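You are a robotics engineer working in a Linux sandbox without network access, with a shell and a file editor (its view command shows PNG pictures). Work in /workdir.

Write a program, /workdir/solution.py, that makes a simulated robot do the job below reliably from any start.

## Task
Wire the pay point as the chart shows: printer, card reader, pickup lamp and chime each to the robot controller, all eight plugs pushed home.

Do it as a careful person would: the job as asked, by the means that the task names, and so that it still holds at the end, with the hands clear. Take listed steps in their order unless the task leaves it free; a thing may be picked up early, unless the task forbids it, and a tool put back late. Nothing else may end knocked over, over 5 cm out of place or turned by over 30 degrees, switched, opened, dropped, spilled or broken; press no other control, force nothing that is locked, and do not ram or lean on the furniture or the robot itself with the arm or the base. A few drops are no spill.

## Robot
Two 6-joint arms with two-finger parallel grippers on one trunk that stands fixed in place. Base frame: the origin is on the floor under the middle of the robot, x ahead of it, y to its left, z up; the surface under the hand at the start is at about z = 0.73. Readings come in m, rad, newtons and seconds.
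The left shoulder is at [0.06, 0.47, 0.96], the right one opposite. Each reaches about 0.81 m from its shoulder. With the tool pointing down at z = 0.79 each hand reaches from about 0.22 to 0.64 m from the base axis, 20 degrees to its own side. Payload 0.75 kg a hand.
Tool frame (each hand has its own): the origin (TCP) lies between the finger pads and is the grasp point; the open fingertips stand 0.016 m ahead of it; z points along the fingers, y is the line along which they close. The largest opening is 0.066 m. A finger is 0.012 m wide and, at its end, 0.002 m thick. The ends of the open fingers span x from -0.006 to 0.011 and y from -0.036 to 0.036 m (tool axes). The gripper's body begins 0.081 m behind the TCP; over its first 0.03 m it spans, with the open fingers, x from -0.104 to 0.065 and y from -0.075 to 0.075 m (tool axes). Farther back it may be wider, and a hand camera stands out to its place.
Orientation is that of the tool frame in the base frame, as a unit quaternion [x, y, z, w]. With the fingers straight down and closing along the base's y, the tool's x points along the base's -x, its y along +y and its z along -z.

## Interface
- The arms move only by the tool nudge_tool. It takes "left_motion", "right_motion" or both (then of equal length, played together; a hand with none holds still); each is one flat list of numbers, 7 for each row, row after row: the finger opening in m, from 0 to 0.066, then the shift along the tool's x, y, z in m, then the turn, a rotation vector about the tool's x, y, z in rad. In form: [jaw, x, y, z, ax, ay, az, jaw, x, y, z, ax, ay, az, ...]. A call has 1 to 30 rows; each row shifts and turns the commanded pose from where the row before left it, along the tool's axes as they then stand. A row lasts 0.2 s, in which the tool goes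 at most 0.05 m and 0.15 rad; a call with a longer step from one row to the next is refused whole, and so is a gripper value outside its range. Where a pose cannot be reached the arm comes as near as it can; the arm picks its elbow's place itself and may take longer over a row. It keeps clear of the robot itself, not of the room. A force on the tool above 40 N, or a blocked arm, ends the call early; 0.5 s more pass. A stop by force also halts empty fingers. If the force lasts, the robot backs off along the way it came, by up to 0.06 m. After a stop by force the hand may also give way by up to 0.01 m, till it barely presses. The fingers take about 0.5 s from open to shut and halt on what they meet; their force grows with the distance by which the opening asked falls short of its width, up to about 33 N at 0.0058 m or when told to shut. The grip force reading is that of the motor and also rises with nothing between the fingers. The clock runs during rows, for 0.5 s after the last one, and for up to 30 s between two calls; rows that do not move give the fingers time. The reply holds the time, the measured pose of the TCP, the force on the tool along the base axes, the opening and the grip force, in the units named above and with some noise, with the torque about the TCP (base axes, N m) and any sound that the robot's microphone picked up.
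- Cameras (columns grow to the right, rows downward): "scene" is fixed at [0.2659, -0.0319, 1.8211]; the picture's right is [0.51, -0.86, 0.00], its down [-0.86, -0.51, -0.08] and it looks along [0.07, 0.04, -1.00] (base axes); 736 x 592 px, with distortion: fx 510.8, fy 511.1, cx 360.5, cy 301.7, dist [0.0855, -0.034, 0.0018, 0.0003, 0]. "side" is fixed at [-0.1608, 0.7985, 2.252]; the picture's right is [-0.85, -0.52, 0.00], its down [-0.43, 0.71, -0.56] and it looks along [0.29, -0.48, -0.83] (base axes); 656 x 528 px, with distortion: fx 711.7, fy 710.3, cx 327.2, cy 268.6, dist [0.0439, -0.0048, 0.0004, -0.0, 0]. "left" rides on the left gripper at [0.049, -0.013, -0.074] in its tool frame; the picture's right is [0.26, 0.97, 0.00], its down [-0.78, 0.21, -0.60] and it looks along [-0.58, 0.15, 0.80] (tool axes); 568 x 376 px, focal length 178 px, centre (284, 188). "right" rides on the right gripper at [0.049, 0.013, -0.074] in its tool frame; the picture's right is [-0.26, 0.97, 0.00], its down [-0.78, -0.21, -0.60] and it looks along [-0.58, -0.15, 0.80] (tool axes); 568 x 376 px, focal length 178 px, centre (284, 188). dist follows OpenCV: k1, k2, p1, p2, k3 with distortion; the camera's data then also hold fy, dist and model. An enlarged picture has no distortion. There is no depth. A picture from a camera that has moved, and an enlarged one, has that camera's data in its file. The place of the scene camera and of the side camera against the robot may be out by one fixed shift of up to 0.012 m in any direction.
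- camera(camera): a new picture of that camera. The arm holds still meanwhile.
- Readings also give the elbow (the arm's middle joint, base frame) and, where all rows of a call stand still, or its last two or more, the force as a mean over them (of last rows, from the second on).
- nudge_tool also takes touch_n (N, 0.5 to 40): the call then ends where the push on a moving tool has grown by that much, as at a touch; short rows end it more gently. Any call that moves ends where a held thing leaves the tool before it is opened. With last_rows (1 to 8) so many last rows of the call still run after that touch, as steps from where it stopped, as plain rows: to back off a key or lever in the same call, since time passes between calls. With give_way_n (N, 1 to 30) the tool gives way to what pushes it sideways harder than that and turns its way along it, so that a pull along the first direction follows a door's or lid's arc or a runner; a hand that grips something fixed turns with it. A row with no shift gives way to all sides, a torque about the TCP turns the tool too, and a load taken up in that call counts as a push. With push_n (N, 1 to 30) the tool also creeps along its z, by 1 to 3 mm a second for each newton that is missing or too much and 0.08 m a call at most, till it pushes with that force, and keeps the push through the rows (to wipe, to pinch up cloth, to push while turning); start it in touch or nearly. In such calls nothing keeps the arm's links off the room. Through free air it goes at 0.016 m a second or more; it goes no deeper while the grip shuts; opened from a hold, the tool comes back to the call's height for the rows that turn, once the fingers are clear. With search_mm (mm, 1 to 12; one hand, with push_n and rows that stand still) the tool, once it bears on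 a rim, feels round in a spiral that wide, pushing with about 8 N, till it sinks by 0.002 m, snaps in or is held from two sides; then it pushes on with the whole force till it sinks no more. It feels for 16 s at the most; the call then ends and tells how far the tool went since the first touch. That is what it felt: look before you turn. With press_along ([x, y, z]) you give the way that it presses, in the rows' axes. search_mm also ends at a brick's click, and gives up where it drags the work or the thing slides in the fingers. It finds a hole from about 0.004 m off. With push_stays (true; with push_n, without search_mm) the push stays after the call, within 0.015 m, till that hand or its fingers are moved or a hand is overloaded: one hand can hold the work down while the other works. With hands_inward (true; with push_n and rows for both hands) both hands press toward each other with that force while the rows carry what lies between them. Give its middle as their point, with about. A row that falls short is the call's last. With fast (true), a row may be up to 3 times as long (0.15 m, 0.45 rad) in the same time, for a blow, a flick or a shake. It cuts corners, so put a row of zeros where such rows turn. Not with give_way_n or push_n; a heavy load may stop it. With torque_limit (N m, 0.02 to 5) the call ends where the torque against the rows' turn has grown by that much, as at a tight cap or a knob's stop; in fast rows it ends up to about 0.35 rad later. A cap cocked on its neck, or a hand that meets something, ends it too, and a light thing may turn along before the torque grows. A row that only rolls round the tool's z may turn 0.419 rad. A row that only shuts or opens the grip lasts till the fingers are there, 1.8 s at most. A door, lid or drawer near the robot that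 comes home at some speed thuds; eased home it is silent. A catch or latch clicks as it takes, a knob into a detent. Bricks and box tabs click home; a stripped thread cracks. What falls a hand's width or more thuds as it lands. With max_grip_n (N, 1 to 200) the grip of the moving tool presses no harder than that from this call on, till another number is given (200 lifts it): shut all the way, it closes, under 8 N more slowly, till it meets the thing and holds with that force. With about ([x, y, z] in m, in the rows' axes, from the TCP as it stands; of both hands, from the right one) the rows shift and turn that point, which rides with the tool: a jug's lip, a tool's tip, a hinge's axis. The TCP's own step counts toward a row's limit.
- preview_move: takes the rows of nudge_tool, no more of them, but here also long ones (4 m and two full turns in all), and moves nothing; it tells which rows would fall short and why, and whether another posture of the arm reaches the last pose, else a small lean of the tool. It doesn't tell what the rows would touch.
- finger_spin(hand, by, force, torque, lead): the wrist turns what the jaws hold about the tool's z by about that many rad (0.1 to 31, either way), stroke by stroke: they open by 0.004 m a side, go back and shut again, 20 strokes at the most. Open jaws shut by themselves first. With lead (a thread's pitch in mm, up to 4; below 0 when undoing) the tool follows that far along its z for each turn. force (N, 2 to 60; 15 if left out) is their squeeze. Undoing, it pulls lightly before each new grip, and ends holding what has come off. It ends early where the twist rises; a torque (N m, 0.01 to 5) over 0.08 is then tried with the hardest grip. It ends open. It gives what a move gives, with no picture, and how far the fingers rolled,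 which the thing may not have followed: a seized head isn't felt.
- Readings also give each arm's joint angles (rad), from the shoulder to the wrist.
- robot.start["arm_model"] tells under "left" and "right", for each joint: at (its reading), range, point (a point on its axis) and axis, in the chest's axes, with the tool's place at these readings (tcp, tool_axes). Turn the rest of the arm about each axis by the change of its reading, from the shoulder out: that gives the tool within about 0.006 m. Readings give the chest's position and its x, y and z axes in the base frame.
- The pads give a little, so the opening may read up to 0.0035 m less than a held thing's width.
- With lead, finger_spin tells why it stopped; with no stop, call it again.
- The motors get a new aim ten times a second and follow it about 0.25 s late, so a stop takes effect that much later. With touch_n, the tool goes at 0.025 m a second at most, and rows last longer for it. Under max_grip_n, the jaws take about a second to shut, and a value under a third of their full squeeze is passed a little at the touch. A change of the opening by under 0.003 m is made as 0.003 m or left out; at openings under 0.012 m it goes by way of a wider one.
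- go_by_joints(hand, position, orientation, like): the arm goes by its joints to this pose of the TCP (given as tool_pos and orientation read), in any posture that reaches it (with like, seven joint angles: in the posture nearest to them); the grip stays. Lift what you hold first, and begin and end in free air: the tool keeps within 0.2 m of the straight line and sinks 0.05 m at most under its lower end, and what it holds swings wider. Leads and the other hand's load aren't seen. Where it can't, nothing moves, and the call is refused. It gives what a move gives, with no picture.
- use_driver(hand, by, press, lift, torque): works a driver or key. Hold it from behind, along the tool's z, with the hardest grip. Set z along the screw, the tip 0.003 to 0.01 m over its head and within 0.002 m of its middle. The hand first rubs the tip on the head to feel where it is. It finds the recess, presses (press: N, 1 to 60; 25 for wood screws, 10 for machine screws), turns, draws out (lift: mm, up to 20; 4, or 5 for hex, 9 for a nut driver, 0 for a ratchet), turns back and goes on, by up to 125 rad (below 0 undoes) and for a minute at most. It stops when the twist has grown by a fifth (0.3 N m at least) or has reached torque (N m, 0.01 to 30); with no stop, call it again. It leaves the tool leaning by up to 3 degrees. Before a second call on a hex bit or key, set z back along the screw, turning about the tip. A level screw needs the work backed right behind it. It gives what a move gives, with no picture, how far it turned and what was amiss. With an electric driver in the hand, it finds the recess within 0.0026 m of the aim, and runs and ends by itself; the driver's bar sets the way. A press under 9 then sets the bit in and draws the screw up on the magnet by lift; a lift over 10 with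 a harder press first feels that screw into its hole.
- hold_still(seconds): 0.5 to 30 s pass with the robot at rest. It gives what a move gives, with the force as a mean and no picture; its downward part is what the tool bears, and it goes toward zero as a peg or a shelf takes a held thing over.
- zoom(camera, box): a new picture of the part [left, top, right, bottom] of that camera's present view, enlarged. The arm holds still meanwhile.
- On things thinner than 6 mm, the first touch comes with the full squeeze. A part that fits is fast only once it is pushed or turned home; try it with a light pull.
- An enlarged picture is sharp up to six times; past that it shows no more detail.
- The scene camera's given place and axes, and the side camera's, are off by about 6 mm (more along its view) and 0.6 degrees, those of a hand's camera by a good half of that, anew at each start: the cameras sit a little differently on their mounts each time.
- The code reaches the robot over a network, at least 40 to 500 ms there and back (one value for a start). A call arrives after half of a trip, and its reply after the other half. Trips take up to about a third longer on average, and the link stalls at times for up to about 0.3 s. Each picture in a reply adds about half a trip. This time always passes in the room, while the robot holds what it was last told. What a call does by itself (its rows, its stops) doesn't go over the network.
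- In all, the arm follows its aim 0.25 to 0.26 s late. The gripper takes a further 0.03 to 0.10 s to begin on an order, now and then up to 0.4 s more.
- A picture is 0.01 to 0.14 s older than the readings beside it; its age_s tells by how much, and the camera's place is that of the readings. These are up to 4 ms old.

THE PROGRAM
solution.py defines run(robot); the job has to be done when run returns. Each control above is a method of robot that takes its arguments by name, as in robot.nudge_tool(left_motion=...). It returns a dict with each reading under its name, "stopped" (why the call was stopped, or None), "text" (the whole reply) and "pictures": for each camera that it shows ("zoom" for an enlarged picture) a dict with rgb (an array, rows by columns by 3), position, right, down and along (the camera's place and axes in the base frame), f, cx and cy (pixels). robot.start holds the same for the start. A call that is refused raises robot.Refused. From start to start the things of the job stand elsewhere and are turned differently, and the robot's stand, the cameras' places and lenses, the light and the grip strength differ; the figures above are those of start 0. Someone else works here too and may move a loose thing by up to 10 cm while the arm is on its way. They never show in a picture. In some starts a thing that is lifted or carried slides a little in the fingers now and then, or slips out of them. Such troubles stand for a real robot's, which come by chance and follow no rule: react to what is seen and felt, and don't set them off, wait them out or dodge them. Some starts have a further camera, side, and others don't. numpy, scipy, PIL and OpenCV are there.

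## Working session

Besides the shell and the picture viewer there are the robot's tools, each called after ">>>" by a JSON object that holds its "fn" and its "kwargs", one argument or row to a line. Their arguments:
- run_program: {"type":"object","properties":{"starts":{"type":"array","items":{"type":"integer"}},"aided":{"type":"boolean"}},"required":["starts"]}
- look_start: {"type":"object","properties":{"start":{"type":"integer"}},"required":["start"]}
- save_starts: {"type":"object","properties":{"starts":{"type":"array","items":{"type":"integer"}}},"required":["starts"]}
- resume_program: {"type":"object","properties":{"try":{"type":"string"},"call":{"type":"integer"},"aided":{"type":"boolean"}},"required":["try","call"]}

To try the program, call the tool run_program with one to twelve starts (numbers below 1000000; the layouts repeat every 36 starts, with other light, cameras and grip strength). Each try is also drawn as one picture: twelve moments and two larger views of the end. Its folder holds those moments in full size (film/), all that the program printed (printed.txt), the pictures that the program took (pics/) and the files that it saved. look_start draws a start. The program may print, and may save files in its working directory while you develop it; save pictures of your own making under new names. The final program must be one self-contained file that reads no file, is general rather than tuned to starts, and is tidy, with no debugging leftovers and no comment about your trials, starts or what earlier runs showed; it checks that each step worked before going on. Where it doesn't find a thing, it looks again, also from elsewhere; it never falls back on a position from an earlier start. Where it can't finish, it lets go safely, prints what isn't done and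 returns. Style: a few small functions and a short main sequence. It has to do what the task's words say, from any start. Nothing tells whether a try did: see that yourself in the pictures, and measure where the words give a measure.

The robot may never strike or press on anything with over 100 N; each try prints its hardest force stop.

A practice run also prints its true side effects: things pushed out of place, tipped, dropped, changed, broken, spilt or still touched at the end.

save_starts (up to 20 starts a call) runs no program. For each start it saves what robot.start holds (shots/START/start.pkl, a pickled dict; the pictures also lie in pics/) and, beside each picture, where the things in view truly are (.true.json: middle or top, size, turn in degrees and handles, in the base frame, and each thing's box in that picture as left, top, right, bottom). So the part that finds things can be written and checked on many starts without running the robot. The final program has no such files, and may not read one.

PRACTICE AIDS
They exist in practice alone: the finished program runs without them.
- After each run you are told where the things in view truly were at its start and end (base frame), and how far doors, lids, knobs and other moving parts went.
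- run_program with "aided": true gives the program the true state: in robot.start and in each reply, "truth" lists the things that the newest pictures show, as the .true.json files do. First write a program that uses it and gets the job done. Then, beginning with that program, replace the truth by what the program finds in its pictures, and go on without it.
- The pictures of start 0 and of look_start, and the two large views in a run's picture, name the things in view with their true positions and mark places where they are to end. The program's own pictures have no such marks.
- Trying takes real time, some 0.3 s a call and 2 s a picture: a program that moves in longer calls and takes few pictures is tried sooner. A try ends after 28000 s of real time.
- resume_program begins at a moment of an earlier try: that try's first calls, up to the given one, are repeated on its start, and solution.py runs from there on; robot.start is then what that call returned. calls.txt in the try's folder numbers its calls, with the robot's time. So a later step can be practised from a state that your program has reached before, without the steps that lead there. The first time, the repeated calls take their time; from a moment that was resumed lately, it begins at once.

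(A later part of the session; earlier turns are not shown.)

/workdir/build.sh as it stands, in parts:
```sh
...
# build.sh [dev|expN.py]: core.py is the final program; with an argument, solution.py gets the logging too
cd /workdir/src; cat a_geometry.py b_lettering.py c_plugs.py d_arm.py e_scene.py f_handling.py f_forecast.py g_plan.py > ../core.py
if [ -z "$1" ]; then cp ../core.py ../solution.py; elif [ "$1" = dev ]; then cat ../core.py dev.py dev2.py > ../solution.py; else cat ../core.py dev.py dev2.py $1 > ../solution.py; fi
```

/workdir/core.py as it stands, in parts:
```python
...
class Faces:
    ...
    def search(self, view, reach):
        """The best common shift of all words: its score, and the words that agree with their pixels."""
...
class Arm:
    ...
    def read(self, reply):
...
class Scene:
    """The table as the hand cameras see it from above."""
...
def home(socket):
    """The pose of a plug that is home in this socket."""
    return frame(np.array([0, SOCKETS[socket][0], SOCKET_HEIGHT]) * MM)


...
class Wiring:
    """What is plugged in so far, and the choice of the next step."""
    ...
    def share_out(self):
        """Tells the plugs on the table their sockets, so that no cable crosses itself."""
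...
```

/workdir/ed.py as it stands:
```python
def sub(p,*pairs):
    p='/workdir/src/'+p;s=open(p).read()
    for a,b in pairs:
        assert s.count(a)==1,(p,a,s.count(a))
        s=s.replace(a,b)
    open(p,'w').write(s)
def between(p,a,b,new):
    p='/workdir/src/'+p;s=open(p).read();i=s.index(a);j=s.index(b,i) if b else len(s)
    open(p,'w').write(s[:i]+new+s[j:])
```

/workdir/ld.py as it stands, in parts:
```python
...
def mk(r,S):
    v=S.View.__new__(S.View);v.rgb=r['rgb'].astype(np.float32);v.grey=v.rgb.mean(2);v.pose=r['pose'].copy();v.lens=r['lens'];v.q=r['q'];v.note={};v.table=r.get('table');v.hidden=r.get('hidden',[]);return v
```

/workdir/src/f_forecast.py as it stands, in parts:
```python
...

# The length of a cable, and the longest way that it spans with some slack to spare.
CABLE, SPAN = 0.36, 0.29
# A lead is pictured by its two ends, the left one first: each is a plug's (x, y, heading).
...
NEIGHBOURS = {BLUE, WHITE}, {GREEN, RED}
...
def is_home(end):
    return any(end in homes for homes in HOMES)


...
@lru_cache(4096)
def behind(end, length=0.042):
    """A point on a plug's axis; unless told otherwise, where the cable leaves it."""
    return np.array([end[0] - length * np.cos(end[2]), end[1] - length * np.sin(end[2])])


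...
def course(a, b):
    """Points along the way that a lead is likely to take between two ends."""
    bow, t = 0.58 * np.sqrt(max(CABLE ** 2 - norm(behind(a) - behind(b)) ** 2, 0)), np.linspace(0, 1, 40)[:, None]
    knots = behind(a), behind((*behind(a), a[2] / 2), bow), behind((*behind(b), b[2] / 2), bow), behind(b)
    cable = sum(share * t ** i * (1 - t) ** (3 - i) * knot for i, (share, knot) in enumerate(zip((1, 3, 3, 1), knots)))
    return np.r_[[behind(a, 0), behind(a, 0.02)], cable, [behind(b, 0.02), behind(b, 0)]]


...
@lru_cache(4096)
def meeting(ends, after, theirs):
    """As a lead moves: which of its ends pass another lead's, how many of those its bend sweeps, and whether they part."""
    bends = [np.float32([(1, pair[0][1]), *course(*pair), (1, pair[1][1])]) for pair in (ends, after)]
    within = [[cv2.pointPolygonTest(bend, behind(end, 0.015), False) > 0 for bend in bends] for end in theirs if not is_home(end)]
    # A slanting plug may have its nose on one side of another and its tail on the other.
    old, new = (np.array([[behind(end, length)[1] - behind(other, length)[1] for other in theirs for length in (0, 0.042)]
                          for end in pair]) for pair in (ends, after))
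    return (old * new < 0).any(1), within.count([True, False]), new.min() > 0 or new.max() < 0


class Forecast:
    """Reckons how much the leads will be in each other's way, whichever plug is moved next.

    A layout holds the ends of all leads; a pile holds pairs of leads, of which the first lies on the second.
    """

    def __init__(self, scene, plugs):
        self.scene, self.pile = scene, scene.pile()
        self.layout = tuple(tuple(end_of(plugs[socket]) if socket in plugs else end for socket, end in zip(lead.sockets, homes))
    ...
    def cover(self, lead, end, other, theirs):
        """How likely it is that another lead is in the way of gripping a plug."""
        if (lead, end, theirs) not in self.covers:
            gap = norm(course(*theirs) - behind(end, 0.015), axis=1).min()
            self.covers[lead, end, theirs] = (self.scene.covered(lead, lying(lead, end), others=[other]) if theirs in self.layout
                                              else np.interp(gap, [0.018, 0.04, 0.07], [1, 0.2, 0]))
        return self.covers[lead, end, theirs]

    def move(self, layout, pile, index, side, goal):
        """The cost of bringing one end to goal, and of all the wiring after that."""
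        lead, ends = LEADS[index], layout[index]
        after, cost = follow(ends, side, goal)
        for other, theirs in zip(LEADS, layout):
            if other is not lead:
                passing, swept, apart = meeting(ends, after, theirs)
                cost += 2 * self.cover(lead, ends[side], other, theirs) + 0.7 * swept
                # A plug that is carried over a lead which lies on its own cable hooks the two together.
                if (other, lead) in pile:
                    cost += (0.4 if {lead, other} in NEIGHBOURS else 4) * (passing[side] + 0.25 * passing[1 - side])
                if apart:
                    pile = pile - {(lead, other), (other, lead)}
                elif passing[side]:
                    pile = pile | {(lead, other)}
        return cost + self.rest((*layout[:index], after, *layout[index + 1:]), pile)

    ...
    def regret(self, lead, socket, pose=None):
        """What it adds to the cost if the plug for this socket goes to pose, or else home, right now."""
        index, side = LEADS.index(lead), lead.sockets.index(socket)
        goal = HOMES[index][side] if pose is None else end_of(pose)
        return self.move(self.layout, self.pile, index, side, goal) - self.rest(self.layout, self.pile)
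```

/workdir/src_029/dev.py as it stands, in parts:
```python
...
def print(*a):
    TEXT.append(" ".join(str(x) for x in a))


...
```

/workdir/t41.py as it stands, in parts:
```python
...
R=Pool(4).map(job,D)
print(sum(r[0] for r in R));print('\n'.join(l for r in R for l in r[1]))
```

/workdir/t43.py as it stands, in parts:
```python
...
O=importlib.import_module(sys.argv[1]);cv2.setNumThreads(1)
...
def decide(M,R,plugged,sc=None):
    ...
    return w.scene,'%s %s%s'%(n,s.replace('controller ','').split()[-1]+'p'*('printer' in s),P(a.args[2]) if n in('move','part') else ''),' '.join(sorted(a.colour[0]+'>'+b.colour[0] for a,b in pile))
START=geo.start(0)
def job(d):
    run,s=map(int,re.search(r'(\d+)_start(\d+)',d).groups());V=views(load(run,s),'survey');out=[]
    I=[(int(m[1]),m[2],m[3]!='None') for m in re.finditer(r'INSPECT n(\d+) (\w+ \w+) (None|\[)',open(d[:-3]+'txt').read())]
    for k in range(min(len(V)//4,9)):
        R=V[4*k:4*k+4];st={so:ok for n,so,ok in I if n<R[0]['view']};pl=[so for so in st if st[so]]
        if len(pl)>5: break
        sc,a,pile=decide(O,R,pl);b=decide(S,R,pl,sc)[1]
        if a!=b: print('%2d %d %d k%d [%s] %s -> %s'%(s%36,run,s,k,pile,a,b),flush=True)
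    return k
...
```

```bash
cd /workdir && kill -- -$(cat /tmp/bash_jobs.1000/ba575a7590c2/pid); python - <<'E'
from ed import *
between('f_forecast.py','def meeting(','class Forecast','''def meeting(ends, after, theirs, strictly):
    """As a lead moves: which of its ends pass another lead's, how many of those its bend sweeps, and whether they part.

    Ends are compared by their tails; strictly, also by their noses, which a slanting plug may have on the other side.
    """
    bends = [np.float32([(1, pair[0][1]), *course(*pair), (1, pair[1][1])]) for pair in (ends, after)]
    within = [[cv2.pointPolygonTest(bend, behind(end, 0.015), False) > 0 for bend in bends] for end in theirs if not is_home(end)]
    marks = [(other, length) for other in theirs for length in ((TAIL, 0) if strictly else (TAIL,))]
    old, new = (np.array([[behind(end, length)[1] - behind(other, length)[1] for other, length in marks] for end in pair])
                for pair in (ends, after))
    return (old * new < 0).any(1), within.count([True, False]), new.min() > 0 or new.max() < 0


''')
sub('f_forecast.py',
('''# The length of a cable, and the longest way that it spans with some slack to spare.
CABLE, SPAN = 0.36, 0.29''','''# The length of a cable, the longest way that it spans with some slack to spare, and how far back it leaves a plug.
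CABLE, SPAN, TAIL = 0.36, 0.29, 0.042'''),
('def behind(end, length=0.042):','def behind(end, length=TAIL):'),
('''                passing, swept, apart = meeting(ends, after, theirs)
                cost += 2 * self.cover(lead, ends[side], other, theirs) + 0.7 * swept
                # A plug that is carried over a lead which lies on its own cable hooks the two together.
                if (other, lead) in pile:
                    cost += (0.4 if {lead, other} in NEIGHBOURS else 4) * (passing[side] + 0.25 * passing[1 - side])
''','''                # A plug that is carried over a lead which lies on its own cable hooks the two together.
                hook = 0 if (other, lead) not in pile else 0.4 if {lead, other} in NEIGHBOURS else 4
                passing, swept, apart = meeting(ends, after, theirs, strictly=hook > 1)
                cost += 2 * self.cover(lead, ends[side], other, theirs) + 0.7 * swept
                cost += hook * (passing[side] + 0.25 * passing[1 - side])
'''))
E
./build.sh && python - <<'E'
s=open('t43.py').read()
s=s.replace("        sc,a,pile=decide(O,R,pl)","""        pile=[m[2] for m in re.finditer(r'SURVEY n(\\d+).*\\nPILE(.*)rest',open(d[:-3]+'txt').read())][k]
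        if not re.search('[bw]>[gr]|[gr]>[bw]',pile): continue
        sc=O.Scene([mk(r,O) for r in R]);p_=sc.pile();sc.pile=lambda:p_
        if same(R,pl,sc): print(end='.',flush=True);continue
        sc,a,pile=decide(O,R,pl)""")
s=s.replace("START=geo","""def same(R,plugged,sc):
    res=[]
    for M in (O,S):
        m=dict(zip(O.LEADS,M.LEADS));w=M.Wiring([]);w.scene=s=M.Scene.__new__(M.Scene);s.views=[(v,{m[l]:t for l,t in d.items()}) for v,d in sc.views]
        s.bold={m[l]:t for l,t in sc.bold.items()};s.plugs={m[l]:t for l,t in sc.plugs.items()};pile=frozenset((m[a],m[b]) for a,b in sc.pile());s.pile=lambda:pile
        w.plugged={s:M.home(s) for s in plugged};w.share_out()
        res.append([w.forecast.regret(l,s) for l in M.LEADS for s in l.sockets if s in w.loose])
    return np.allclose(*res,atol=0.03)
START=geo""").replace("if a!=b: print('%2d","print('\\n%2d")
open('t44.py','w').write(s)
E
OMP_NUM_THREADS=1 OPENBLAS_NUM_THREADS=1 timeout 570 python t44.py final_029
```

```text
.........
10 17 154 k0 [g>b r>g] free IN -> free IN
......
10 17 154 k1 [g>b r>g] free IN -> free IN

 7 20 187 k6 [g>b] move SOUND(-200 41) -> move SOUND(-200 41)
.......
10 17 154 k2 [g>b r>g] move PAY(-200 116) -> move PAY(-200 116)
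...........
10 17 154 k3 [g>b r>g] move IN(-200 -197) -> move IN(-200 -197)
............
10 17 154 k4 [g>b r>g] move NET(-130 18) -> move IN(-130 -227)
..........
20 16 128 k4 [g>b g>r w>b] move NET(-165 48) -> move NET(-165 48)
............................
24 18 168 k1 [b>g r>g] plug NET -> plug NET
.......
29 21 209 k0 [b>g] free IN -> free IN
......
29 21 209 k1 [b>g] free IN -> move NETp(-165 233)

32 15 104 k6 [g>b r>g w>b] plug DATA -> plug IN

29 21 209 k2 [b>g] move PAY(-200 116) -> move NETp(-165 233)

32 15 104 k7 [g>b r>g w>b] move LAMP(-165 -86) -> move LAMP(-165 -86)

29 21 209 k3 [b>g w>b] plug SOUND -> plug DATA

32 15 104 k8 [g>b r>g w>b] plug DATA -> plug DATA
..
```

```bash
cd /workdir && ls && cat build.sh && diff -r src src_029; md5sum solution.py final_029.py; wc -l solution.py src/*.py; cat /tmp/bash_jobs.1000/ba575a7590c2/stdout | tail -50
```

```text
B.npy
an6.py
an7.py
ba.py
build.sh
calfit.py
cl.py
core.py
core_old.py
dims.py
dyn.py
ed.py
exp1.py
final_024.py
final_029.py
fing.py
fing2.py
geo.py
jt.py
kin.py
lay.py
ld.py
lg.sh
loc1.pkl
loc1.py
model0.py
mont.py
montr.py
pics
plugm.py
reach.py
rect1.py
runs
setmodel.py
sh.sh
shots
solution.py
src
src_014
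src_016
src_019
src_020
src_021
src_024
src_027
src_029
start0
stiff.py
stiff2.py
t1.py
t10.py
t11.py
t12.py
t13.py
t14.py
t15.py
t16.py
t17.py
t18.py
t19.py
t2.py
t20.py
t21.py
t22.py
t23.py
t24.py
t25.py
t26.py
t27.py
t28.py
t29.py
t3.py
t30.py
t31.py
t32.py
t33.py
t34.py
t35.py
t36.py
t37.py
t38.py
t39.py
t4.py
t40.py
t41.py
t42.py
t43.py
t44.py
t5.py
t6.py
t7.py
t8.py
t9.py
tri.py
v
vis.py
#!/bin/bash
# build.sh [dev|expN.py]: core.py is the final program; with an argument, solution.py gets the logging too
cd /workdir/src; cat a_geometry.py b_lettering.py c_plugs.py d_arm.py e_scene.py f_handling.py f_forecast.py g_plan.py > ../core.py
if [ -z "$1" ]; then cp ../core.py ../solution.py; elif [ "$1" = dev ]; then cat ../core.py dev.py dev2.py > ../solution.py; else cat ../core.py dev.py dev2.py $1 > ../solution.py; fi
diff -r src/f_forecast.py src_029/f_forecast.py
5,6c5,6
< # The length of a cable, the longest way that it spans with some slack to spare, and how far back it leaves a plug.
< CABLE, SPAN, TAIL = 0.36, 0.29, 0.042
---
> # The length of a cable, and the longest way that it spans with some slack to spare.
> CABLE, SPAN = 0.36, 0.29
26c26
< def behind(end, length=TAIL):
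---
> def behind(end, length=0.042):
54,58c54,55
< def meeting(ends, after, theirs, strictly):
<     """As a lead moves: which of its ends pass another lead's, how many of those its bend sweeps, and whether they part.
< 
<     Ends are compared by their tails; strictly, also by their noses, which a slanting plug may have on the other side.
<     """
---
> def meeting(ends, after, theirs):
>     """As a lead moves: which of its ends pass another lead's, how many of those its bend sweeps, and whether they part."""
61,64c58,60
<     marks = [(other, length) for other in theirs for length in ((TAIL, 0) if strictly else (TAIL,))]
<     old, new = (np.array([[behind(end, length)[1] - behind(other, length)[1] for other, length in marks] for end in pair])
<                 for pair in (ends, after))
<     return (old * new < 0).any(1), within.count([True, False]), new.min() > 0 or new.max() < 0
---
>     before, after, theirs = ([behind(end)[1] for end in pair] for pair in (ends, after, theirs))
>     passing = [any((old - y) * (new - y) < 0 for y in theirs) for old, new in zip(before, after)]
>     return passing, within.count([True, False]), min(after) > max(theirs) or max(after) < min(theirs)
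93,95c89
<                 # A plug that is carried over a lead which lies on its own cable hooks the two together.
<                 hook = 0 if (other, lead) not in pile else 0.4 if {lead, other} in NEIGHBOURS else 4
<                 passing, swept, apart = meeting(ends, after, theirs, strictly=hook > 1)
---
>                 passing, swept, apart = meeting(ends, after, theirs)
97c91,93
<                 cost += hook * (passing[side] + 0.25 * passing[1 - side])
---
>                 # A plug that is carried over a lead which lies on its own cable hooks the two together.
>                 if (other, lead) in pile:
>                     cost += (0.4 if {lead, other} in NEIGHBOURS else 4) * (passing[side] + 0.25 * passing[1 - side])
fa0426748ab3cdd14a7f27b5c4feea43  solution.py
220d961f7e5a9117b918545073e47c90  final_029.py
  1391 solution.py
   112 src/a_geometry.py
   126 src/b_lettering.py
   125 src/c_plugs.py
   265 src/d_arm.py
    61 src/dev.py
    41 src/dev2.py
   116 src/e_scene.py
    17 src/exp2.py
    95 src/exp3.py
    39 src/exp4.py
   120 src/exp5.py
    43 src/exp6.py
    46 src/exp7.py
    34 src/exp8.py
    18 src/exp9.py
   115 src/f_forecast.py
   276 src/f_handling.py
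   256 src/g_plan.py
    28 src/old_dev2.py
   119 src/old_handling.py
  3443 total
10 17 154 k4 [g>b r>g] move NET(-130 18) -> plug DATA
10 17 154 k8 [b>g b>w g>b r>g] move LAMP(-130 -56) -> move PAY(-165 26)
 1 20 181 k0 [g>b] move LAMP(-200 -26) -> move LAMP(-200 -56)
 1 20 181 k2 [r>g] move NETp(-200 233) -> plug NET
 1 20 181 k6 [b>g r>g] move PAY(-130 56) -> move NETp(-130 233)
 4 17 148 k2 [r>g w>b] plug SOUND -> plug NETp
 3 21 183 k4 [r>g w>b] plug IN -> plug NETp
 3 21 183 k6 [w>b] plug POWER -> plug NETp
 3 21 183 k8 [r>g w>b] move NET(-130 48) -> plug NETp
 7 20 187 k6 [g>b] move SOUND(-200 41) -> plug IN
```

```bash
cd /workdir && cat src/f_forecast.py src/g_plan.py
```

```text
# ---------------------------------------------------------------- looking ahead

# The length of a cable, the longest way that it spans with some slack to spare, and how far back it leaves a plug.
CABLE, SPAN, TAIL = 0.36, 0.29, 0.042
# A lead is pictured by its two ends, the left one first: each is a plug's (x, y, heading).
HOMES = [tuple((0, SOCKETS[socket][0] * MM, 0) for socket in lead.sockets) for lead in LEADS]
# Leads whose sockets alternate: they cross in the end anyway.
NEIGHBOURS = {BLUE, WHITE}, {GREEN, RED}


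def end_of(plug):
    return plug[0, 3], plug[1, 3], heading(plug)


def is_home(end):
    return any(end in homes for homes in HOMES)


def lying(lead, end):
    return frame([*end[:2], lead.height / 2], Z * end[2])


@lru_cache(4096)
def behind(end, length=TAIL):
    """A point on a plug's axis; unless told otherwise, where the cable leaves it."""
    return np.array([end[0] - length * np.cos(end[2]), end[1] - length * np.sin(end[2])])


@lru_cache(4096)
def course(a, b):
    """Points along the way that a lead is likely to take between two ends."""
    bow, t = 0.58 * np.sqrt(max(CABLE ** 2 - norm(behind(a) - behind(b)) ** 2, 0)), np.linspace(0, 1, 40)[:, None]
    knots = behind(a), behind((*behind(a), a[2] / 2), bow), behind((*behind(b), b[2] / 2), bow), behind(b)
    cable = sum(share * t ** i * (1 - t) ** (3 - i) * knot for i, (share, knot) in enumerate(zip((1, 3, 3, 1), knots)))
    return np.r_[[behind(a, 0), behind(a, 0.02)], cable, [behind(b, 0.02), behind(b, 0)]]


@lru_cache(4096)
def follow(ends, side, goal):
    """A lead's ends once one is at goal and has dragged the other along, and how much that loops or strains it."""
    other = ends[1 - side]
    gap, fixed = behind(goal) - behind(other), is_home(other)
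    excess = max(norm(gap) - SPAN, 0)
    if excess and not fixed:
        turn = np.interp(excess, [0, 0.03], [other[2], -0.85 * np.sign(gap[1])])
        other = *(behind(other) + gap * excess / norm(gap) - behind((0, 0, turn))), turn
    looped = np.interp(-gap[1] if side else gap[1], [-0.02, 0.06], [5, 0])
    return (other, goal) if side else (goal, other), looped + excess * (40 if fixed else 1.5)


@lru_cache(4096)
def meeting(ends, after, theirs, strictly):
    """As a lead moves: which of its ends pass another lead's, how many of those its bend sweeps, and whether they part.

    Ends are compared by their tails; strictly, also by their noses, which a slanting plug may have on the other side.
    """
    bends = [np.float32([(1, pair[0][1]), *course(*pair), (1, pair[1][1])]) for pair in (ends, after)]
    within = [[cv2.pointPolygonTest(bend, behind(end, 0.015), False) > 0 for bend in bends] for end in theirs if not is_home(end)]
    marks = [(other, length) for other in theirs for length in ((TAIL, 0) if strictly else (TAIL,))]
    old, new = (np.array([[behind(end, length)[1] - behind(other, length)[1] for other, length in marks] for end in pair])
                for pair in (ends, after))
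    return (old * new < 0).any(1), within.count([True, False]), new.min() > 0 or new.max() < 0


class Forecast:
    """Reckons how much the leads will be in each other's way, whichever plug is moved next.

    A layout holds the ends of all leads; a pile holds pairs of leads, of which the first lies on the second.
    """

    def __init__(self, scene, plugs):
        self.scene, self.pile = scene, scene.pile()
        self.layout = tuple(tuple(end_of(plugs[socket]) if socket in plugs else end for socket, end in zip(lead.sockets, homes))
                            for lead, homes in zip(LEADS, HOMES))
        self.covers, self.rests = {}, {}

    def cover(self, lead, end, other, theirs):
        """How likely it is that another lead is in the way of gripping a plug."""
        if (lead, end, theirs) not in self.covers:
            gap = norm(course(*theirs) - behind(end, 0.015), axis=1).min()
            self.covers[lead, end, theirs] = (self.scene.covered(lead, lying(lead, end), others=[other]) if theirs in self.layout
                                              else np.interp(gap, [0.018, 0.04, 0.07], [1, 0.2, 0]))
        return self.covers[lead, end, theirs]

    def move(self, layout, pile, index, side, goal):
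        """The cost of bringing one end to goal, and of all the wiring after that."""
        lead, ends = LEADS[index], layout[index]
        after, cost = follow(ends, side, goal)
        for other, theirs in zip(LEADS, layout):
            if other is not lead:
                # A plug that is carried over a lead which lies on its own cable hooks the two together.
                hook = 0 if (other, lead) not in pile else 0.4 if {lead, other} in NEIGHBOURS else 4
                passing, swept, apart = meeting(ends, after, theirs, strictly=hook > 1)
                cost += 2 * self.cover(lead, ends[side], other, theirs) + 0.7 * swept
                cost += hook * (passing[side] + 0.25 * passing[1 - side])
                if apart:
                    pile = pile - {(lead, other), (other, lead)}
                elif passing[side]:
                    pile = pile | {(lead, other)}
        return cost + self.rest((*layout[:index], after, *layout[index + 1:]), pile)

    def rest(self, layout, pile):
        """The cost of plugging in all loose ends in the best order."""
        if (layout, pile) not in self.rests:
            self.rests[layout, pile] = min((self.move(layout, pile, index, side, goal) for index, homes in enumerate(HOMES)
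                                            for side, goal in enumerate(homes) if layout[index][side] != goal), default=0)
        return self.rests[layout, pile]

    def regret(self, lead, socket, pose=None):
        """What it adds to the cost if the plug for this socket goes to pose, or else home, right now."""
        index, side = LEADS.index(lead), lead.sockets.index(socket)
        goal = HOMES[index][side] if pose is None else end_of(pose)
        return self.move(self.layout, self.pile, index, side, goal) - self.rest(self.layout, self.pile)


# ---------------------------------------------------------------- what to do next

# How far the fingers may lean forward, on a plug and on a cable.
TILTS, UPRIGHT = np.radians([0, 10, 16, 22, 26, 32, 38]), np.radians([6, 20])
MOST_STEPS = 60


def tilts_for(lead):
    """The tilts for plugging in; the white plug's outline is clear only with its tip hidden behind it."""
    return TILTS[TILTS > np.radians(30 if lead is WHITE else 20)]


def tail(plug):
    return behind(end_of(plug))


class Wiring:
    """What is plugged in so far, and the choice of the next step."""

    def __init__(self, arms):
        self.arms, self.scene, self.loose, self.forecast = arms, None, {}, None
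        self.plugged, self.deepest, self.tugged = {}, dict.fromkeys(SOCKETS, -0.001), []
        self.tries, self.setbacks, self.dice = Counter(), Counter(), np.random.default_rng(0)

    def seated(self, socket):
        """Whether the socket's plug is in and has not crept back; a little play is accepted after two further pushes."""
        least = self.deepest[socket] - 0.001 if self.tries["push", socket] < 2 else -0.0025
        return socket in self.plugged and self.plugged[socket][0, 3] > least

    def missing(self):
        return [socket for socket in SOCKETS if not self.seated(socket)]

    def use(self, arm):
        """Gets the other arm out of this one's way."""
        for other in self.arms:
            if other is not arm and (other.tool()[1, 3] - other.middle) * other.sign < 0.36:
                other.go(lookout(other, 0.4))
        return arm

    def overlook(self, sides):
        """Pictures of the table from both hands, each time from slightly different places."""
        for arm in sorted(self.arms, key=lambda arm: abs(arm.tool()[1, 3] - arm.middle)):
            self.use(arm).jaw = OPEN
            for side in sides:
                arm.go(frame(self.dice.uniform(-0.025, 0.025, 3)) @ lookout(arm, side))
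                view = arm.look([-0.12, arm.middle + 0.88 * side * arm.sign, 0], 1.8)
                arm.locate(view)
                yield view

    def miscounted(self):
        return [lead for lead in LEADS if len(self.scene.plugs[lead]) + len(self.plugged.keys() & lead.sockets) != 2]

    def survey(self):
        """Finds the plugs; where they do not add up, looks at the sockets and at the table again from elsewhere."""
        self.scene = self.forecast = None
        views = list(self.overlook([0.13, 0.4]))
        self.scene = Scene(views)
        self.check_all(self.miscounted())
        if self.miscounted():
            self.scene = Scene([*views, *self.overlook([0.25])])

    def check(self, lead, socket):
        arm = max(self.arms, key=lambda arm: (home(socket)[1, 3] - arm.middle) * arm.sign)
        plug = inspect(self.use(arm), lead, socket)
        self.plugged.pop(socket, None)
        if plug is not None:
            self.plugged[socket], self.deepest[socket] = plug, max(plug[0, 3], self.deepest[socket])

    def check_all(self, leads=LEADS):
        pairs = [(lead, socket) for lead in leads for socket in lead.sockets if self.tries["plug", socket]]
        for lead, socket in sorted(pairs, key=lambda pair: SOCKETS[pair[1]]):
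            self.check(lead, socket)

    def strain(self, arm, lead, plug, tilt):
        """How ill it suits an arm to hold a plug so; infinite if it cannot, or would hit something."""
        pose = astride(lead, plug, tilt)
        plugs = [other[:3, 3] + [[-0.045, -0.008, -0.008], [0, 0.008, 0.008]]
                 for other in self.plugged.values() if norm((other - plug)[:3, 3]) > 0.02]
        if bumps(carry(pose, hand_points(lead.width + SPARE)), plugs):
            return np.inf
        q = arm.joints(pose)
        if q is None or q[1] > 1.16 or q[2] < 0.45 or abs(q[3]) > 2.2 or q[4] < 0.2:
            return np.inf
        beyond_ease = np.maximum([q[1] - 1.04, 0.9 - q[2], abs(q[3]) - 1.2, 0.35 - q[4]], 0)
        return beyond_ease @ [6, 1, 0.5, 2] + (0.3 * tilt if tilt else 1)

    def easiest(self, lead, plugs, tilts=TILTS):
        """The least strain, with its arm and tilt, of taking a plug at the first pose and holding it at the last."""
        weights = [0.3] * (len(plugs) - 1) + [1]
        return min(((sum(weight * self.strain(arm, lead, plug, tilt) for weight, plug in zip(weights, plugs)), arm, tilt)
                    for arm in self.arms for tilt in tilts), key=lambda way: way[0])

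    def share_out(self):
        """Tells the plugs on the table their sockets, so that no cable crosses itself."""
        self.loose = {}
        for lead in LEADS:
            free = [socket for socket in lead.sockets if socket not in self.plugged]
            plugs = sorted(self.scene.plugs[lead][:len(free)], key=lambda plug: -tail(plug)[1])
            if len(plugs) < len(free):
                free.sort(key=lambda socket: sum(abs(home(socket) - plug)[1, 3] for plug in plugs))
            self.loose.update(zip(free, plugs))
        self.forecast = Forecast(self.scene, self.loose)

    def detour(self, lead, plug, socket):
        """The strain that it adds if the hand which takes a plug where it lies also has to plug it in."""
        direct, best = (self.easiest(lead, poses, tilts_for(lead))[0] for poses in ([plug, home(socket)], [home(socket)]))
        return direct - best if direct < np.inf else np.inf

    def parking(self, lead, socket):
        """The best spot to lay a plug down on the way to its socket, with its cost."""
        plug, ideal, best = self.loose[socket], np.array([-0.13, home(socket)[1, 3], lead.height / 2]), (np.inf, None)
        places = ideal + grid([-0.07, -0.035, 0, 0.035], np.arange(-0.12, 0.13, 0.03), [0])
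        spots = [frame(place) for place in places if norm(place - plug[:3, 3]) > 0.05]
        costs = [self.forecast.regret(lead, socket, spot) + 3 * self.scene.covered(lead, spot, -50, 15) + 2 * norm(spot[:3, 3] - ideal)
                 for spot in spots]
        for cost, spot in sorted(zip(costs, spots), key=lambda way: way[0]):
            if cost < best[0]:
                cost += 0.5 * self.easiest(lead, [plug, spot])[0] + min(self.detour(lead, spot, socket) * 1.5, 1)
                best = min(best, (cost, spot), key=lambda way: way[0])
        return best

    def options(self, lead, socket):
        """The steps that would get a socket its plug: cost, name and action."""
        plug, draw_out = self.loose.get(socket), partial(self.draw_out, lead, socket)
        if socket in self.plugged:
            yield -4, "push", partial(self.connect, push_again, lead, self.plugged[socket], socket)
        elif plug is None:
            yield 0.5 if self.plugged.keys() & lead.sockets else -2, "fetch", draw_out
        elif self.easiest(lead, [plug])[0] == np.inf:
            yield -3, "free", draw_out
        else:
            direct = self.detour(lead, plug, socket) < (np.inf if self.tries["move", socket] else 0.5)
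            cost, spot = self.parking(lead, socket)
            move = cost + (0.5 if direct else -0.2)
            covered = self.scene.covered(lead, plug) or self.setbacks[socket] > 1
            plug_now = self.forecast.regret(lead, socket) if direct else np.inf
            yield plug_now + 0.6 * covered, "plug", partial(self.connect, plug_in, lead, plug, socket)
            yield move + 0.6 * covered, "move", partial(self.park, lead, plug, spot)
            yield min(plug_now, move, 3) + 1.8 * (not covered), "free", draw_out
            if any(0 < norm(carry(other, -X * 0.015) - carry(plug, -X * 0.015)) < 0.028 for other in self.loose.values()):
                yield cost - 1, "part", partial(self.park, lead, plug, spot, snug=True)

    def connect(self, action, lead, plug, socket):
        _, arm, tilt = self.easiest(lead, [plug, home(socket)], tilts_for(lead))
        action(self.use(arm), lead, plug, tilt, socket)
        self.check(lead, socket)

    def park(self, lead, plug, spot, snug=False):
        _, arm, tilt = self.easiest(lead, [plug, spot])
        relay(self.use(arm), lead, plug, tilt, spot, snug)

    def holds(self, lead, plug, partners):
        """Where the lead's cable can be gripped: bare stretches first, near the plug or else far from its partner."""
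        def rank(spot):
            ends = [-norm(spot[:2, 3] - tail(partner)) for partner in partners] if plug is None else [norm(spot[:2, 3] - tail(plug))]
            tried = sum(norm((spot - other)[:3, 3]) < 0.025 for other in self.tugged)
            return sum(ends) + 2 * max(spot[0, 3] + 0.06, 0) + 0.1 * tried

        spots = sorted(self.scene.cable(lead), key=rank)[:180:3]
        return sorted(spots, key=partial(self.scene.covered, lead))

    def draw_out(self, lead, socket):
        """Draws a plug that is hidden, covered or hard to get at into the open by its cable."""
        plug, mate = self.loose.get(socket), lead.sockets[socket == lead.sockets[0]]
        partners = [plugs[mate] for plugs in (self.loose, self.plugged) if mate in plugs]
        for spot in self.holds(lead, plug, partners):
            if self.easiest(lead, [spot], UPRIGHT)[0] == np.inf:
                continue
            end = frame([spot[0, 3] + 0.09, *spot[1:3, 3]]) if plug is None else plug
            leash = max(CABLE - 0.05 - norm(spot[:2, 3] - tail(end)), norm(spot[:2, 3] - tail(home(mate))))
            ways = []
            for shift in grid([0, -0.04, -0.08, -0.12], [-0.06, 0, 0.06], [0])[np.arange(12) != 1]:
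                way, after = [frame(shift * share) @ spot for share in (0.25, 0.5, 0.75, 1)], frame(shift) @ end
                strain, arm, tilt = self.easiest(lead, [spot, way[1], way[3]], UPRIGHT)
                taut = mate in self.plugged and norm(way[3][:2, 3] - tail(home(mate))) > leash
                if strain < np.inf and not taut and way[3][0, 3] > -0.28:
                    cost = (0.4 * sum(self.scene.covered(lead, pose) for pose in way) + self.scene.covered(lead, after, -35, 10)
                            + 0.6 * self.forecast.regret(lead, socket, after) + min(self.easiest(lead, [after])[0], 2)
                            + 5 * abs(after[0, 3] + 0.11) + 4 * abs(shift[1]) + 0.2 * self.dice.random())
                    ways.append((cost, arm, tilt, shift))
            if ways:
                _, arm, tilt, shift = min(ways, key=lambda way: way[0])
                self.tugged.append(spot)
                return tug(self.use(arm), astride(lead, spot, tilt), shift)
        raise Trouble(f"there is no stretch of the {lead.colour} cable to take it by")

    def advance(self):
        """Looks over the table and takes the best next step."""
        self.survey()
        self.share_out()
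        steps = [(cost + 0.7 * self.tries[name, socket], name, socket, action) for lead in LEADS for socket in lead.sockets
                 if socket in self.missing() for cost, name, action in self.options(lead, socket)]
        if steps:
            _, name, socket, action = min(steps, key=lambda option: option[0])
            self.tries[name, socket] += 1
            self.setbacks[socket] += 1
            action()
            self.setbacks[socket] = 0

    def finished(self):
        """Whether all plugs are home, on a second look at each."""
        if not self.missing():
            self.check_all()
        return not self.missing()


def lookout(arm, side):
    """A pose high over the table, so far to the arm's side of the robot's middle."""
    return hand_pose([-0.2, arm.middle + side * arm.sign, 0.35], -0.25 * arm.sign, 0.03)


def calibrate(arm):
    """Learns how the camera sits on the hand and where the devices are."""
    for x, y in ((-0.22, 0.25), (-0.26, 0.15), (-0.2, 0.35)):
        arm.go(hand_pose([x, y * arm.sign, 0.16], 0, 0))
        if arm.find_fingers():
            break
    seen = 0
    for x, y, z in ((-0.17, 0.25, 0.17), (-0.14, 0.1, 0.12), (-0.17, 0.18, 0.14), (-0.2, 0.3, 0.15), (-0.2, 0.1, 0.15)):
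        arm.go(hand_pose([x, y * arm.sign, z], 0, 0.65))
        seen += arm.locate(arm.look([0, y * arm.sign, 0.035], 2))
        if seen == 2:
            return
    raise Trouble(f"the {arm.side} camera does not find the devices")


def wire(wiring):
    """Takes step after step; after one that goes wrong, it lets go safely and looks afresh."""
    for _ in range(MOST_STEPS):
        try:
            wiring.advance()
            if wiring.finished():
                return
        except (Trouble, ValueError) as trouble:
            print(f"Starting over with this step: {trouble}.")
            for arm in wiring.arms:
                if arm.tool()[2, 3] < 0.2:
                    give_up(arm)


def run(robot):
    faces = Faces()
    wiring = Wiring([Arm(robot, side, faces) for side in ("left", "right")])
    try:
        for arm in wiring.arms:
            calibrate(wiring.use(arm))
    except Trouble as trouble:
        print(f"Nothing is wired: {trouble}.")
        return
    wire(wiring)
    for arm in wiring.arms:
        with suppress(Trouble):
            arm.go(lookout(arm, 0.4))
    print(f"Not plugged in: {', '.join(wiring.missing())}." if wiring.missing() else "All eight plugs are home.")
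```

```bash
cd /workdir && pkill -f t44.py; ./build.sh dev && python -c "import ast;ast.parse(open('solution.py').read())"
```

```text
(no output)
```

>>> {"fn": "run_program", "kwargs": {
  "starts": [766,802,749,752,763,740,744,785]
}}

```text
start 766: the program ran to its end; ended at 1660 s after 663 calls; force stops 0; side effects: none; picture: runs/030_start766/film.png
truly, at the start (base frame, m): blue lead middle [0.382, -0.042, 0.733]; blue plug middle [0.503, -0.113, 0.737], turned -84.0 degrees; blue plug middle [0.487, 0.051, 0.737], turned -84.0 degrees; white lead middle [0.37, 0.264, 0.733]; white plug middle [0.497, 0.208, 0.736], turned -77.0 degrees; white plug middle [0.461, 0.368, 0.736], turned -77.0 degrees; red lead middle [0.268, -0.287, 0.734]; red plug middle [0.384, -0.211, 0.737], turned -92.0 degrees; red plug middle [0.376, -0.374, 0.736], turned -93.0 degrees; green lead middle [0.372, -0.233, 0.733]; green plug middle [0.432, -0.105, 0.736], turned -60.0 degrees; green plug middle [0.512, -0.249, 0.736], turned -61.0 degrees
truly, at the end (base frame, m): blue lead middle [0.424, 0.145, 0.751]; blue plug middle [0.527, 0.028, 0.772], turned -90.0 degrees; blue plug middle [0.526, 0.272, 0.772], turned -90.0 degrees; white lead middle [0.416, 0.062, 0.747]; white plug middle [0.524, -0.024, 0.771], turned -90.0 degrees; white plug middle [0.524, 0.14, 0.772], turned -90.0 degrees; red lead middle [0.416, -0.16, 0.748]; red plug middle [0.525, -0.076, 0.772], turned -90.0 degrees; red plug middle [0.525, -0.24, 0.772], turned -90.0 degrees; green lead middle [0.424, -0.246, 0.748]; green plug middle [0.527, -0.128, 0.772], turned -90.0 degrees; green plug middle [0.527, -0.365, 0.772], turned -90.0 degrees
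All eight plugs are home. 14 steps 0 troubles

start 802: the program ran to its end; ended at 1998 s after 933 calls; force stops 0; side effects: none; picture: runs/030_start802/film.png
truly, at the start (base frame, m): blue lead middle [0.382, -0.042, 0.733]; blue plug middle [0.503, -0.113, 0.737], turned -84.0 degrees; blue plug middle [0.487, 0.051, 0.737], turned -84.0 degrees; white lead middle [0.37, 0.264, 0.733]; white plug middle [0.497, 0.208, 0.736], turned -77.0 degrees; white plug middle [0.461, 0.368, 0.736], turned -77.0 degrees; red lead middle [0.268, -0.287, 0.734]; red plug middle [0.384, -0.211, 0.737], turned -92.0 degrees; red plug middle [0.376, -0.374, 0.736], turned -93.0 degrees; green lead middle [0.372, -0.233, 0.733]; green plug middle [0.432, -0.105, 0.736], turned -60.0 degrees; green plug middle [0.512, -0.249, 0.736], turned -61.0 degrees
truly, at the end (base frame, m): blue lead middle [0.424, 0.144, 0.751]; blue plug middle [0.527, 0.028, 0.772], turned -90.0 degrees; blue plug middle [0.527, 0.272, 0.772], turned -90.0 degrees; white lead middle [0.416, 0.063, 0.749]; white plug middle [0.525, -0.024, 0.772], turned -90.0 degrees; white plug middle [0.524, 0.14, 0.772], turned -90.0 degrees; red lead middle [0.416, -0.162, 0.746]; red plug middle [0.524, -0.076, 0.771], turned -91.0 degrees; red plug middle [0.525, -0.24, 0.772], turned -90.0 degrees; green lead middle [0.424, -0.249, 0.75]; green plug middle [0.527, -0.128, 0.772], turned -90.0 degrees; green plug middle [0.527, -0.365, 0.772], turned -90.0 degrees
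All eight plugs are home. 22 steps 2 troubles

start 749: the program ran to its end; ended at 1760 s after 710 calls; force stops 0; side effects: none; picture: runs/030_start749/film.png
truly, at the start (base frame, m): blue lead middle [0.31, 0.016, 0.733]; blue plug middle [0.379, -0.107, 0.737], turned -115.0 degrees; blue plug middle [0.447, 0.043, 0.737], turned -115.0 degrees; white lead middle [0.37, 0.306, 0.733]; white plug middle [0.464, 0.205, 0.736], turned -101.0 degrees; white plug middle [0.495, 0.366, 0.736], turned -101.0 degrees; red lead middle [0.296, -0.345, 0.733]; red plug middle [0.423, -0.288, 0.736], turned -102.0 degrees; red plug middle [0.388, -0.448, 0.736], turned -102.0 degrees; green lead middle [0.384, -0.167, 0.733]; green plug middle [0.456, -0.099, 0.736], turned -69.0 degrees; green plug middle [0.514, -0.252, 0.736], turned -68.0 degrees
truly, at the end (base frame, m): blue lead middle [0.425, 0.146, 0.748]; blue plug middle [0.527, 0.028, 0.772], turned -90.0 degrees; blue plug middle [0.526, 0.272, 0.772], turned -90.0 degrees; white lead middle [0.416, 0.059, 0.749]; white plug middle [0.525, -0.024, 0.772], turned -90.0 degrees; white plug middle [0.524, 0.14, 0.772], turned -90.0 degrees; red lead middle [0.415, -0.156, 0.749]; red plug middle [0.525, -0.076, 0.773], turned -90.0 degrees; red plug middle [0.525, -0.24, 0.771], turned -90.0 degrees; green lead middle [0.458, -0.209, 0.752]; green plug middle [0.527, -0.128, 0.772], turned 91.0 degrees; green plug middle [0.527, -0.365, 0.772], turned -90.0 degrees
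All eight plugs are home. 15 steps 0 troubles

start 752: the program ran to its end; ended at 1406 s after 636 calls; force stops 0; side effects: none; picture: runs/030_start752/film.png
truly, at the start (base frame, m): blue lead middle [0.353, -0.026, 0.733]; blue plug middle [0.436, -0.14, 0.737], turned -108.0 degrees; blue plug middle [0.486, 0.017, 0.737], turned -108.0 degrees; white lead middle [0.323, 0.311, 0.733]; white plug middle [0.393, 0.191, 0.736], turned -114.0 degrees; white plug middle [0.458, 0.341, 0.736], turned -114.0 degrees; red lead middle [0.426, -0.393, 0.733]; red plug middle [0.529, -0.3, 0.736], turned -85.0 degrees; red plug middle [0.545, -0.463, 0.736], turned -85.0 degrees; green lead middle [0.33, -0.145, 0.734]; green plug middle [0.455, -0.081, 0.736], turned -99.0 degrees; green plug middle [0.43, -0.243, 0.736], turned -99.0 degrees
truly, at the end (base frame, m): blue lead middle [0.424, 0.146, 0.751]; blue plug middle [0.527, 0.028, 0.772], turned -90.0 degrees; blue plug middle [0.526, 0.272, 0.772], turned -90.0 degrees; white lead middle [0.416, 0.063, 0.749]; white plug middle [0.524, -0.024, 0.772], turned -90.0 degrees; white plug middle [0.524, 0.14, 0.772], turned -90.0 degrees; red lead middle [0.419, -0.171, 0.746]; red plug middle [0.525, -0.076, 0.771], turned -90.0 degrees; red plug middle [0.525, -0.24, 0.772], turned -90.0 degrees; green lead middle [0.424, -0.245, 0.749]; green plug middle [0.527, -0.128, 0.772], turned -90.0 degrees; green plug middle [0.527, -0.365, 0.772], turned -90.0 degrees
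All eight plugs are home. 13 steps 0 troubles

start 763: the program ran to its end; ended at 1863 s after 802 calls; force stops 0; side effects: none; picture: runs/030_start763/film.png
truly, at the start (base frame, m): blue lead middle [0.372, -0.017, 0.733]; blue plug middle [0.486, -0.098, 0.737], turned -90.0 degrees; blue plug middle [0.486, 0.066, 0.737], turned -87.0 degrees; white lead middle [0.279, 0.321, 0.733]; white plug middle [0.324, 0.19, 0.736], turned -125.0 degrees; white plug middle [0.417, 0.324, 0.736], turned -125.0 degrees; red lead middle [0.434, -0.403, 0.733]; red plug middle [0.509, -0.287, 0.736], turned -69.0 degrees; red plug middle [0.568, -0.44, 0.736], turned -69.0 degrees; green lead middle [0.354, -0.07, 0.733]; green plug middle [0.459, 0.015, 0.736], turned -87.0 degrees; green plug middle [0.478, -0.147, 0.736], turned -89.0 degrees
truly, at the end (base frame, m): blue lead middle [0.427, 0.145, 0.747]; blue plug middle [0.527, 0.028, 0.772], turned -90.0 degrees; blue plug middle [0.526, 0.272, 0.772], turned -90.0 degrees; white lead middle [0.416, 0.059, 0.749]; white plug middle [0.525, -0.024, 0.772], turned -90.0 degrees; white plug middle [0.524, 0.14, 0.772], turned -90.0 degrees; red lead middle [0.415, -0.16, 0.748]; red plug middle [0.525, -0.076, 0.771], turned -90.0 degrees; red plug middle [0.525, -0.24, 0.771], turned -90.0 degrees; green lead middle [0.423, -0.241, 0.748]; green plug middle [0.527, -0.128, 0.772], turned -90.0 degrees; green plug middle [0.527, -0.365, 0.772], turned -90.0 degrees
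All eight plugs are home. 19 steps 0 troubles

start 740: the program ran to its end; ended at 1257 s after 614 calls; force stops 0; side effects: none; picture: runs/030_start740/film.png
truly, at the start (base frame, m): blue lead middle [0.356, 0.068, 0.733]; blue plug middle [0.462, -0.023, 0.737], turned -95.0 degrees; blue plug middle [0.476, 0.14, 0.737], turned -95.0 degrees; white lead middle [0.309, 0.257, 0.733]; white plug middle [0.438, 0.206, 0.736], turned -75.0 degrees; white plug middle [0.396, 0.364, 0.736], turned -75.0 degrees; red lead middle [0.294, -0.307, 0.733]; red plug middle [0.401, -0.219, 0.736], turned -87.0 degrees; red plug middle [0.41, -0.383, 0.736], turned -87.0 degrees; green lead middle [0.34, -0.045, 0.734]; green plug middle [0.465, 0.019, 0.736], turned -99.0 degrees; green plug middle [0.44, -0.143, 0.736], turned -99.0 degrees
truly, at the end (base frame, m): blue lead middle [0.425, 0.15, 0.749]; blue plug middle [0.526, 0.028, 0.772], turned -90.0 degrees; blue plug middle [0.527, 0.272, 0.772], turned -90.0 degrees; white lead middle [0.416, 0.059, 0.749]; white plug middle [0.525, -0.024, 0.772], turned -90.0 degrees; white plug middle [0.525, 0.14, 0.772], turned -90.0 degrees; red lead middle [0.416, -0.164, 0.748]; red plug middle [0.525, -0.076, 0.772], turned -90.0 degrees; red plug middle [0.525, -0.24, 0.772], turned -90.0 degrees; green lead middle [0.422, -0.241, 0.752]; green plug middle [0.527, -0.128, 0.772], turned -90.0 degrees; green plug middle [0.527, -0.365, 0.772], turned -90.0 degrees
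All eight plugs are home. 12 steps 0 troubles

start 744: the program ran to its end; ended at 1128 s after 559 calls; force stops 0; side effects: none; picture: runs/030_start744/film.png
truly, at the start (base frame, m): blue lead middle [0.306, 0.003, 0.734]; blue plug middle [0.389, -0.111, 0.737], turned -110.0 degrees; blue plug middle [0.439, 0.045, 0.737], turned -108.0 degrees; white lead middle [0.417, 0.367, 0.733]; white plug middle [0.473, 0.24, 0.736], turned -120.0 degrees; white plug middle [0.555, 0.383, 0.736], turned -120.0 degrees; red lead middle [0.256, -0.18, 0.734]; red plug middle [0.393, -0.177, 0.736], turned -124.0 degrees; red plug middle [0.301, -0.312, 0.736], turned -126.0 degrees; green lead middle [0.35, -0.153, 0.733]; green plug middle [0.472, -0.083, 0.736], turned -96.0 degrees; green plug middle [0.456, -0.246, 0.736], turned -96.0 degrees
truly, at the end (base frame, m): blue lead middle [0.425, 0.15, 0.748]; blue plug middle [0.526, 0.028, 0.772], turned -90.0 degrees; blue plug middle [0.526, 0.272, 0.772], turned -90.0 degrees; white lead middle [0.416, 0.057, 0.749]; white plug middle [0.525, -0.024, 0.772], turned -90.0 degrees; white plug middle [0.524, 0.14, 0.772], turned -90.0 degrees; red lead middle [0.416, -0.159, 0.748]; red plug middle [0.525, -0.076, 0.771], turned -91.0 degrees; red plug middle [0.525, -0.24, 0.772], turned -90.0 degrees; green lead middle [0.424, -0.246, 0.748]; green plug middle [0.527, -0.128, 0.772], turned -90.0 degrees; green plug middle [0.527, -0.365, 0.772], turned -90.0 degrees
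All eight plugs are home. 11 steps 0 troubles

start 785: the program ran to its end; ended at 1777 s after 790 calls; force stops 0; side effects: none; picture: runs/030_start785/film.png
truly, at the start (base frame, m): blue lead middle [0.31, 0.016, 0.733]; blue plug middle [0.379, -0.107, 0.737], turned -115.0 degrees; blue plug middle [0.447, 0.043, 0.737], turned -115.0 degrees; white lead middle [0.37, 0.306, 0.733]; white plug middle [0.464, 0.205, 0.736], turned -101.0 degrees; white plug middle [0.495, 0.366, 0.736], turned -101.0 degrees; red lead middle [0.296, -0.345, 0.733]; red plug middle [0.423, -0.288, 0.736], turned -102.0 degrees; red plug middle [0.388, -0.448, 0.736], turned -102.0 degrees; green lead middle [0.384, -0.167, 0.733]; green plug middle [0.456, -0.099, 0.736], turned -69.0 degrees; green plug middle [0.514, -0.252, 0.736], turned -68.0 degrees
truly, at the end (base frame, m): blue lead middle [0.425, 0.146, 0.747]; blue plug middle [0.527, 0.028, 0.772], turned -90.0 degrees; blue plug middle [0.526, 0.272, 0.772], turned -90.0 degrees; white lead middle [0.416, 0.059, 0.749]; white plug middle [0.524, -0.024, 0.772], turned -90.0 degrees; white plug middle [0.524, 0.14, 0.772], turned -90.0 degrees; red lead middle [0.416, -0.16, 0.748]; red plug middle [0.525, -0.076, 0.772], turned -90.0 degrees; red plug middle [0.525, -0.24, 0.772], turned -90.0 degrees; green lead middle [0.459, -0.208, 0.752]; green plug middle [0.527, -0.128, 0.772], turned 91.0 degrees; green plug middle [0.527, -0.365, 0.772], turned -91.0 degrees
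All eight plugs are home. 17 steps 0 troubles
```

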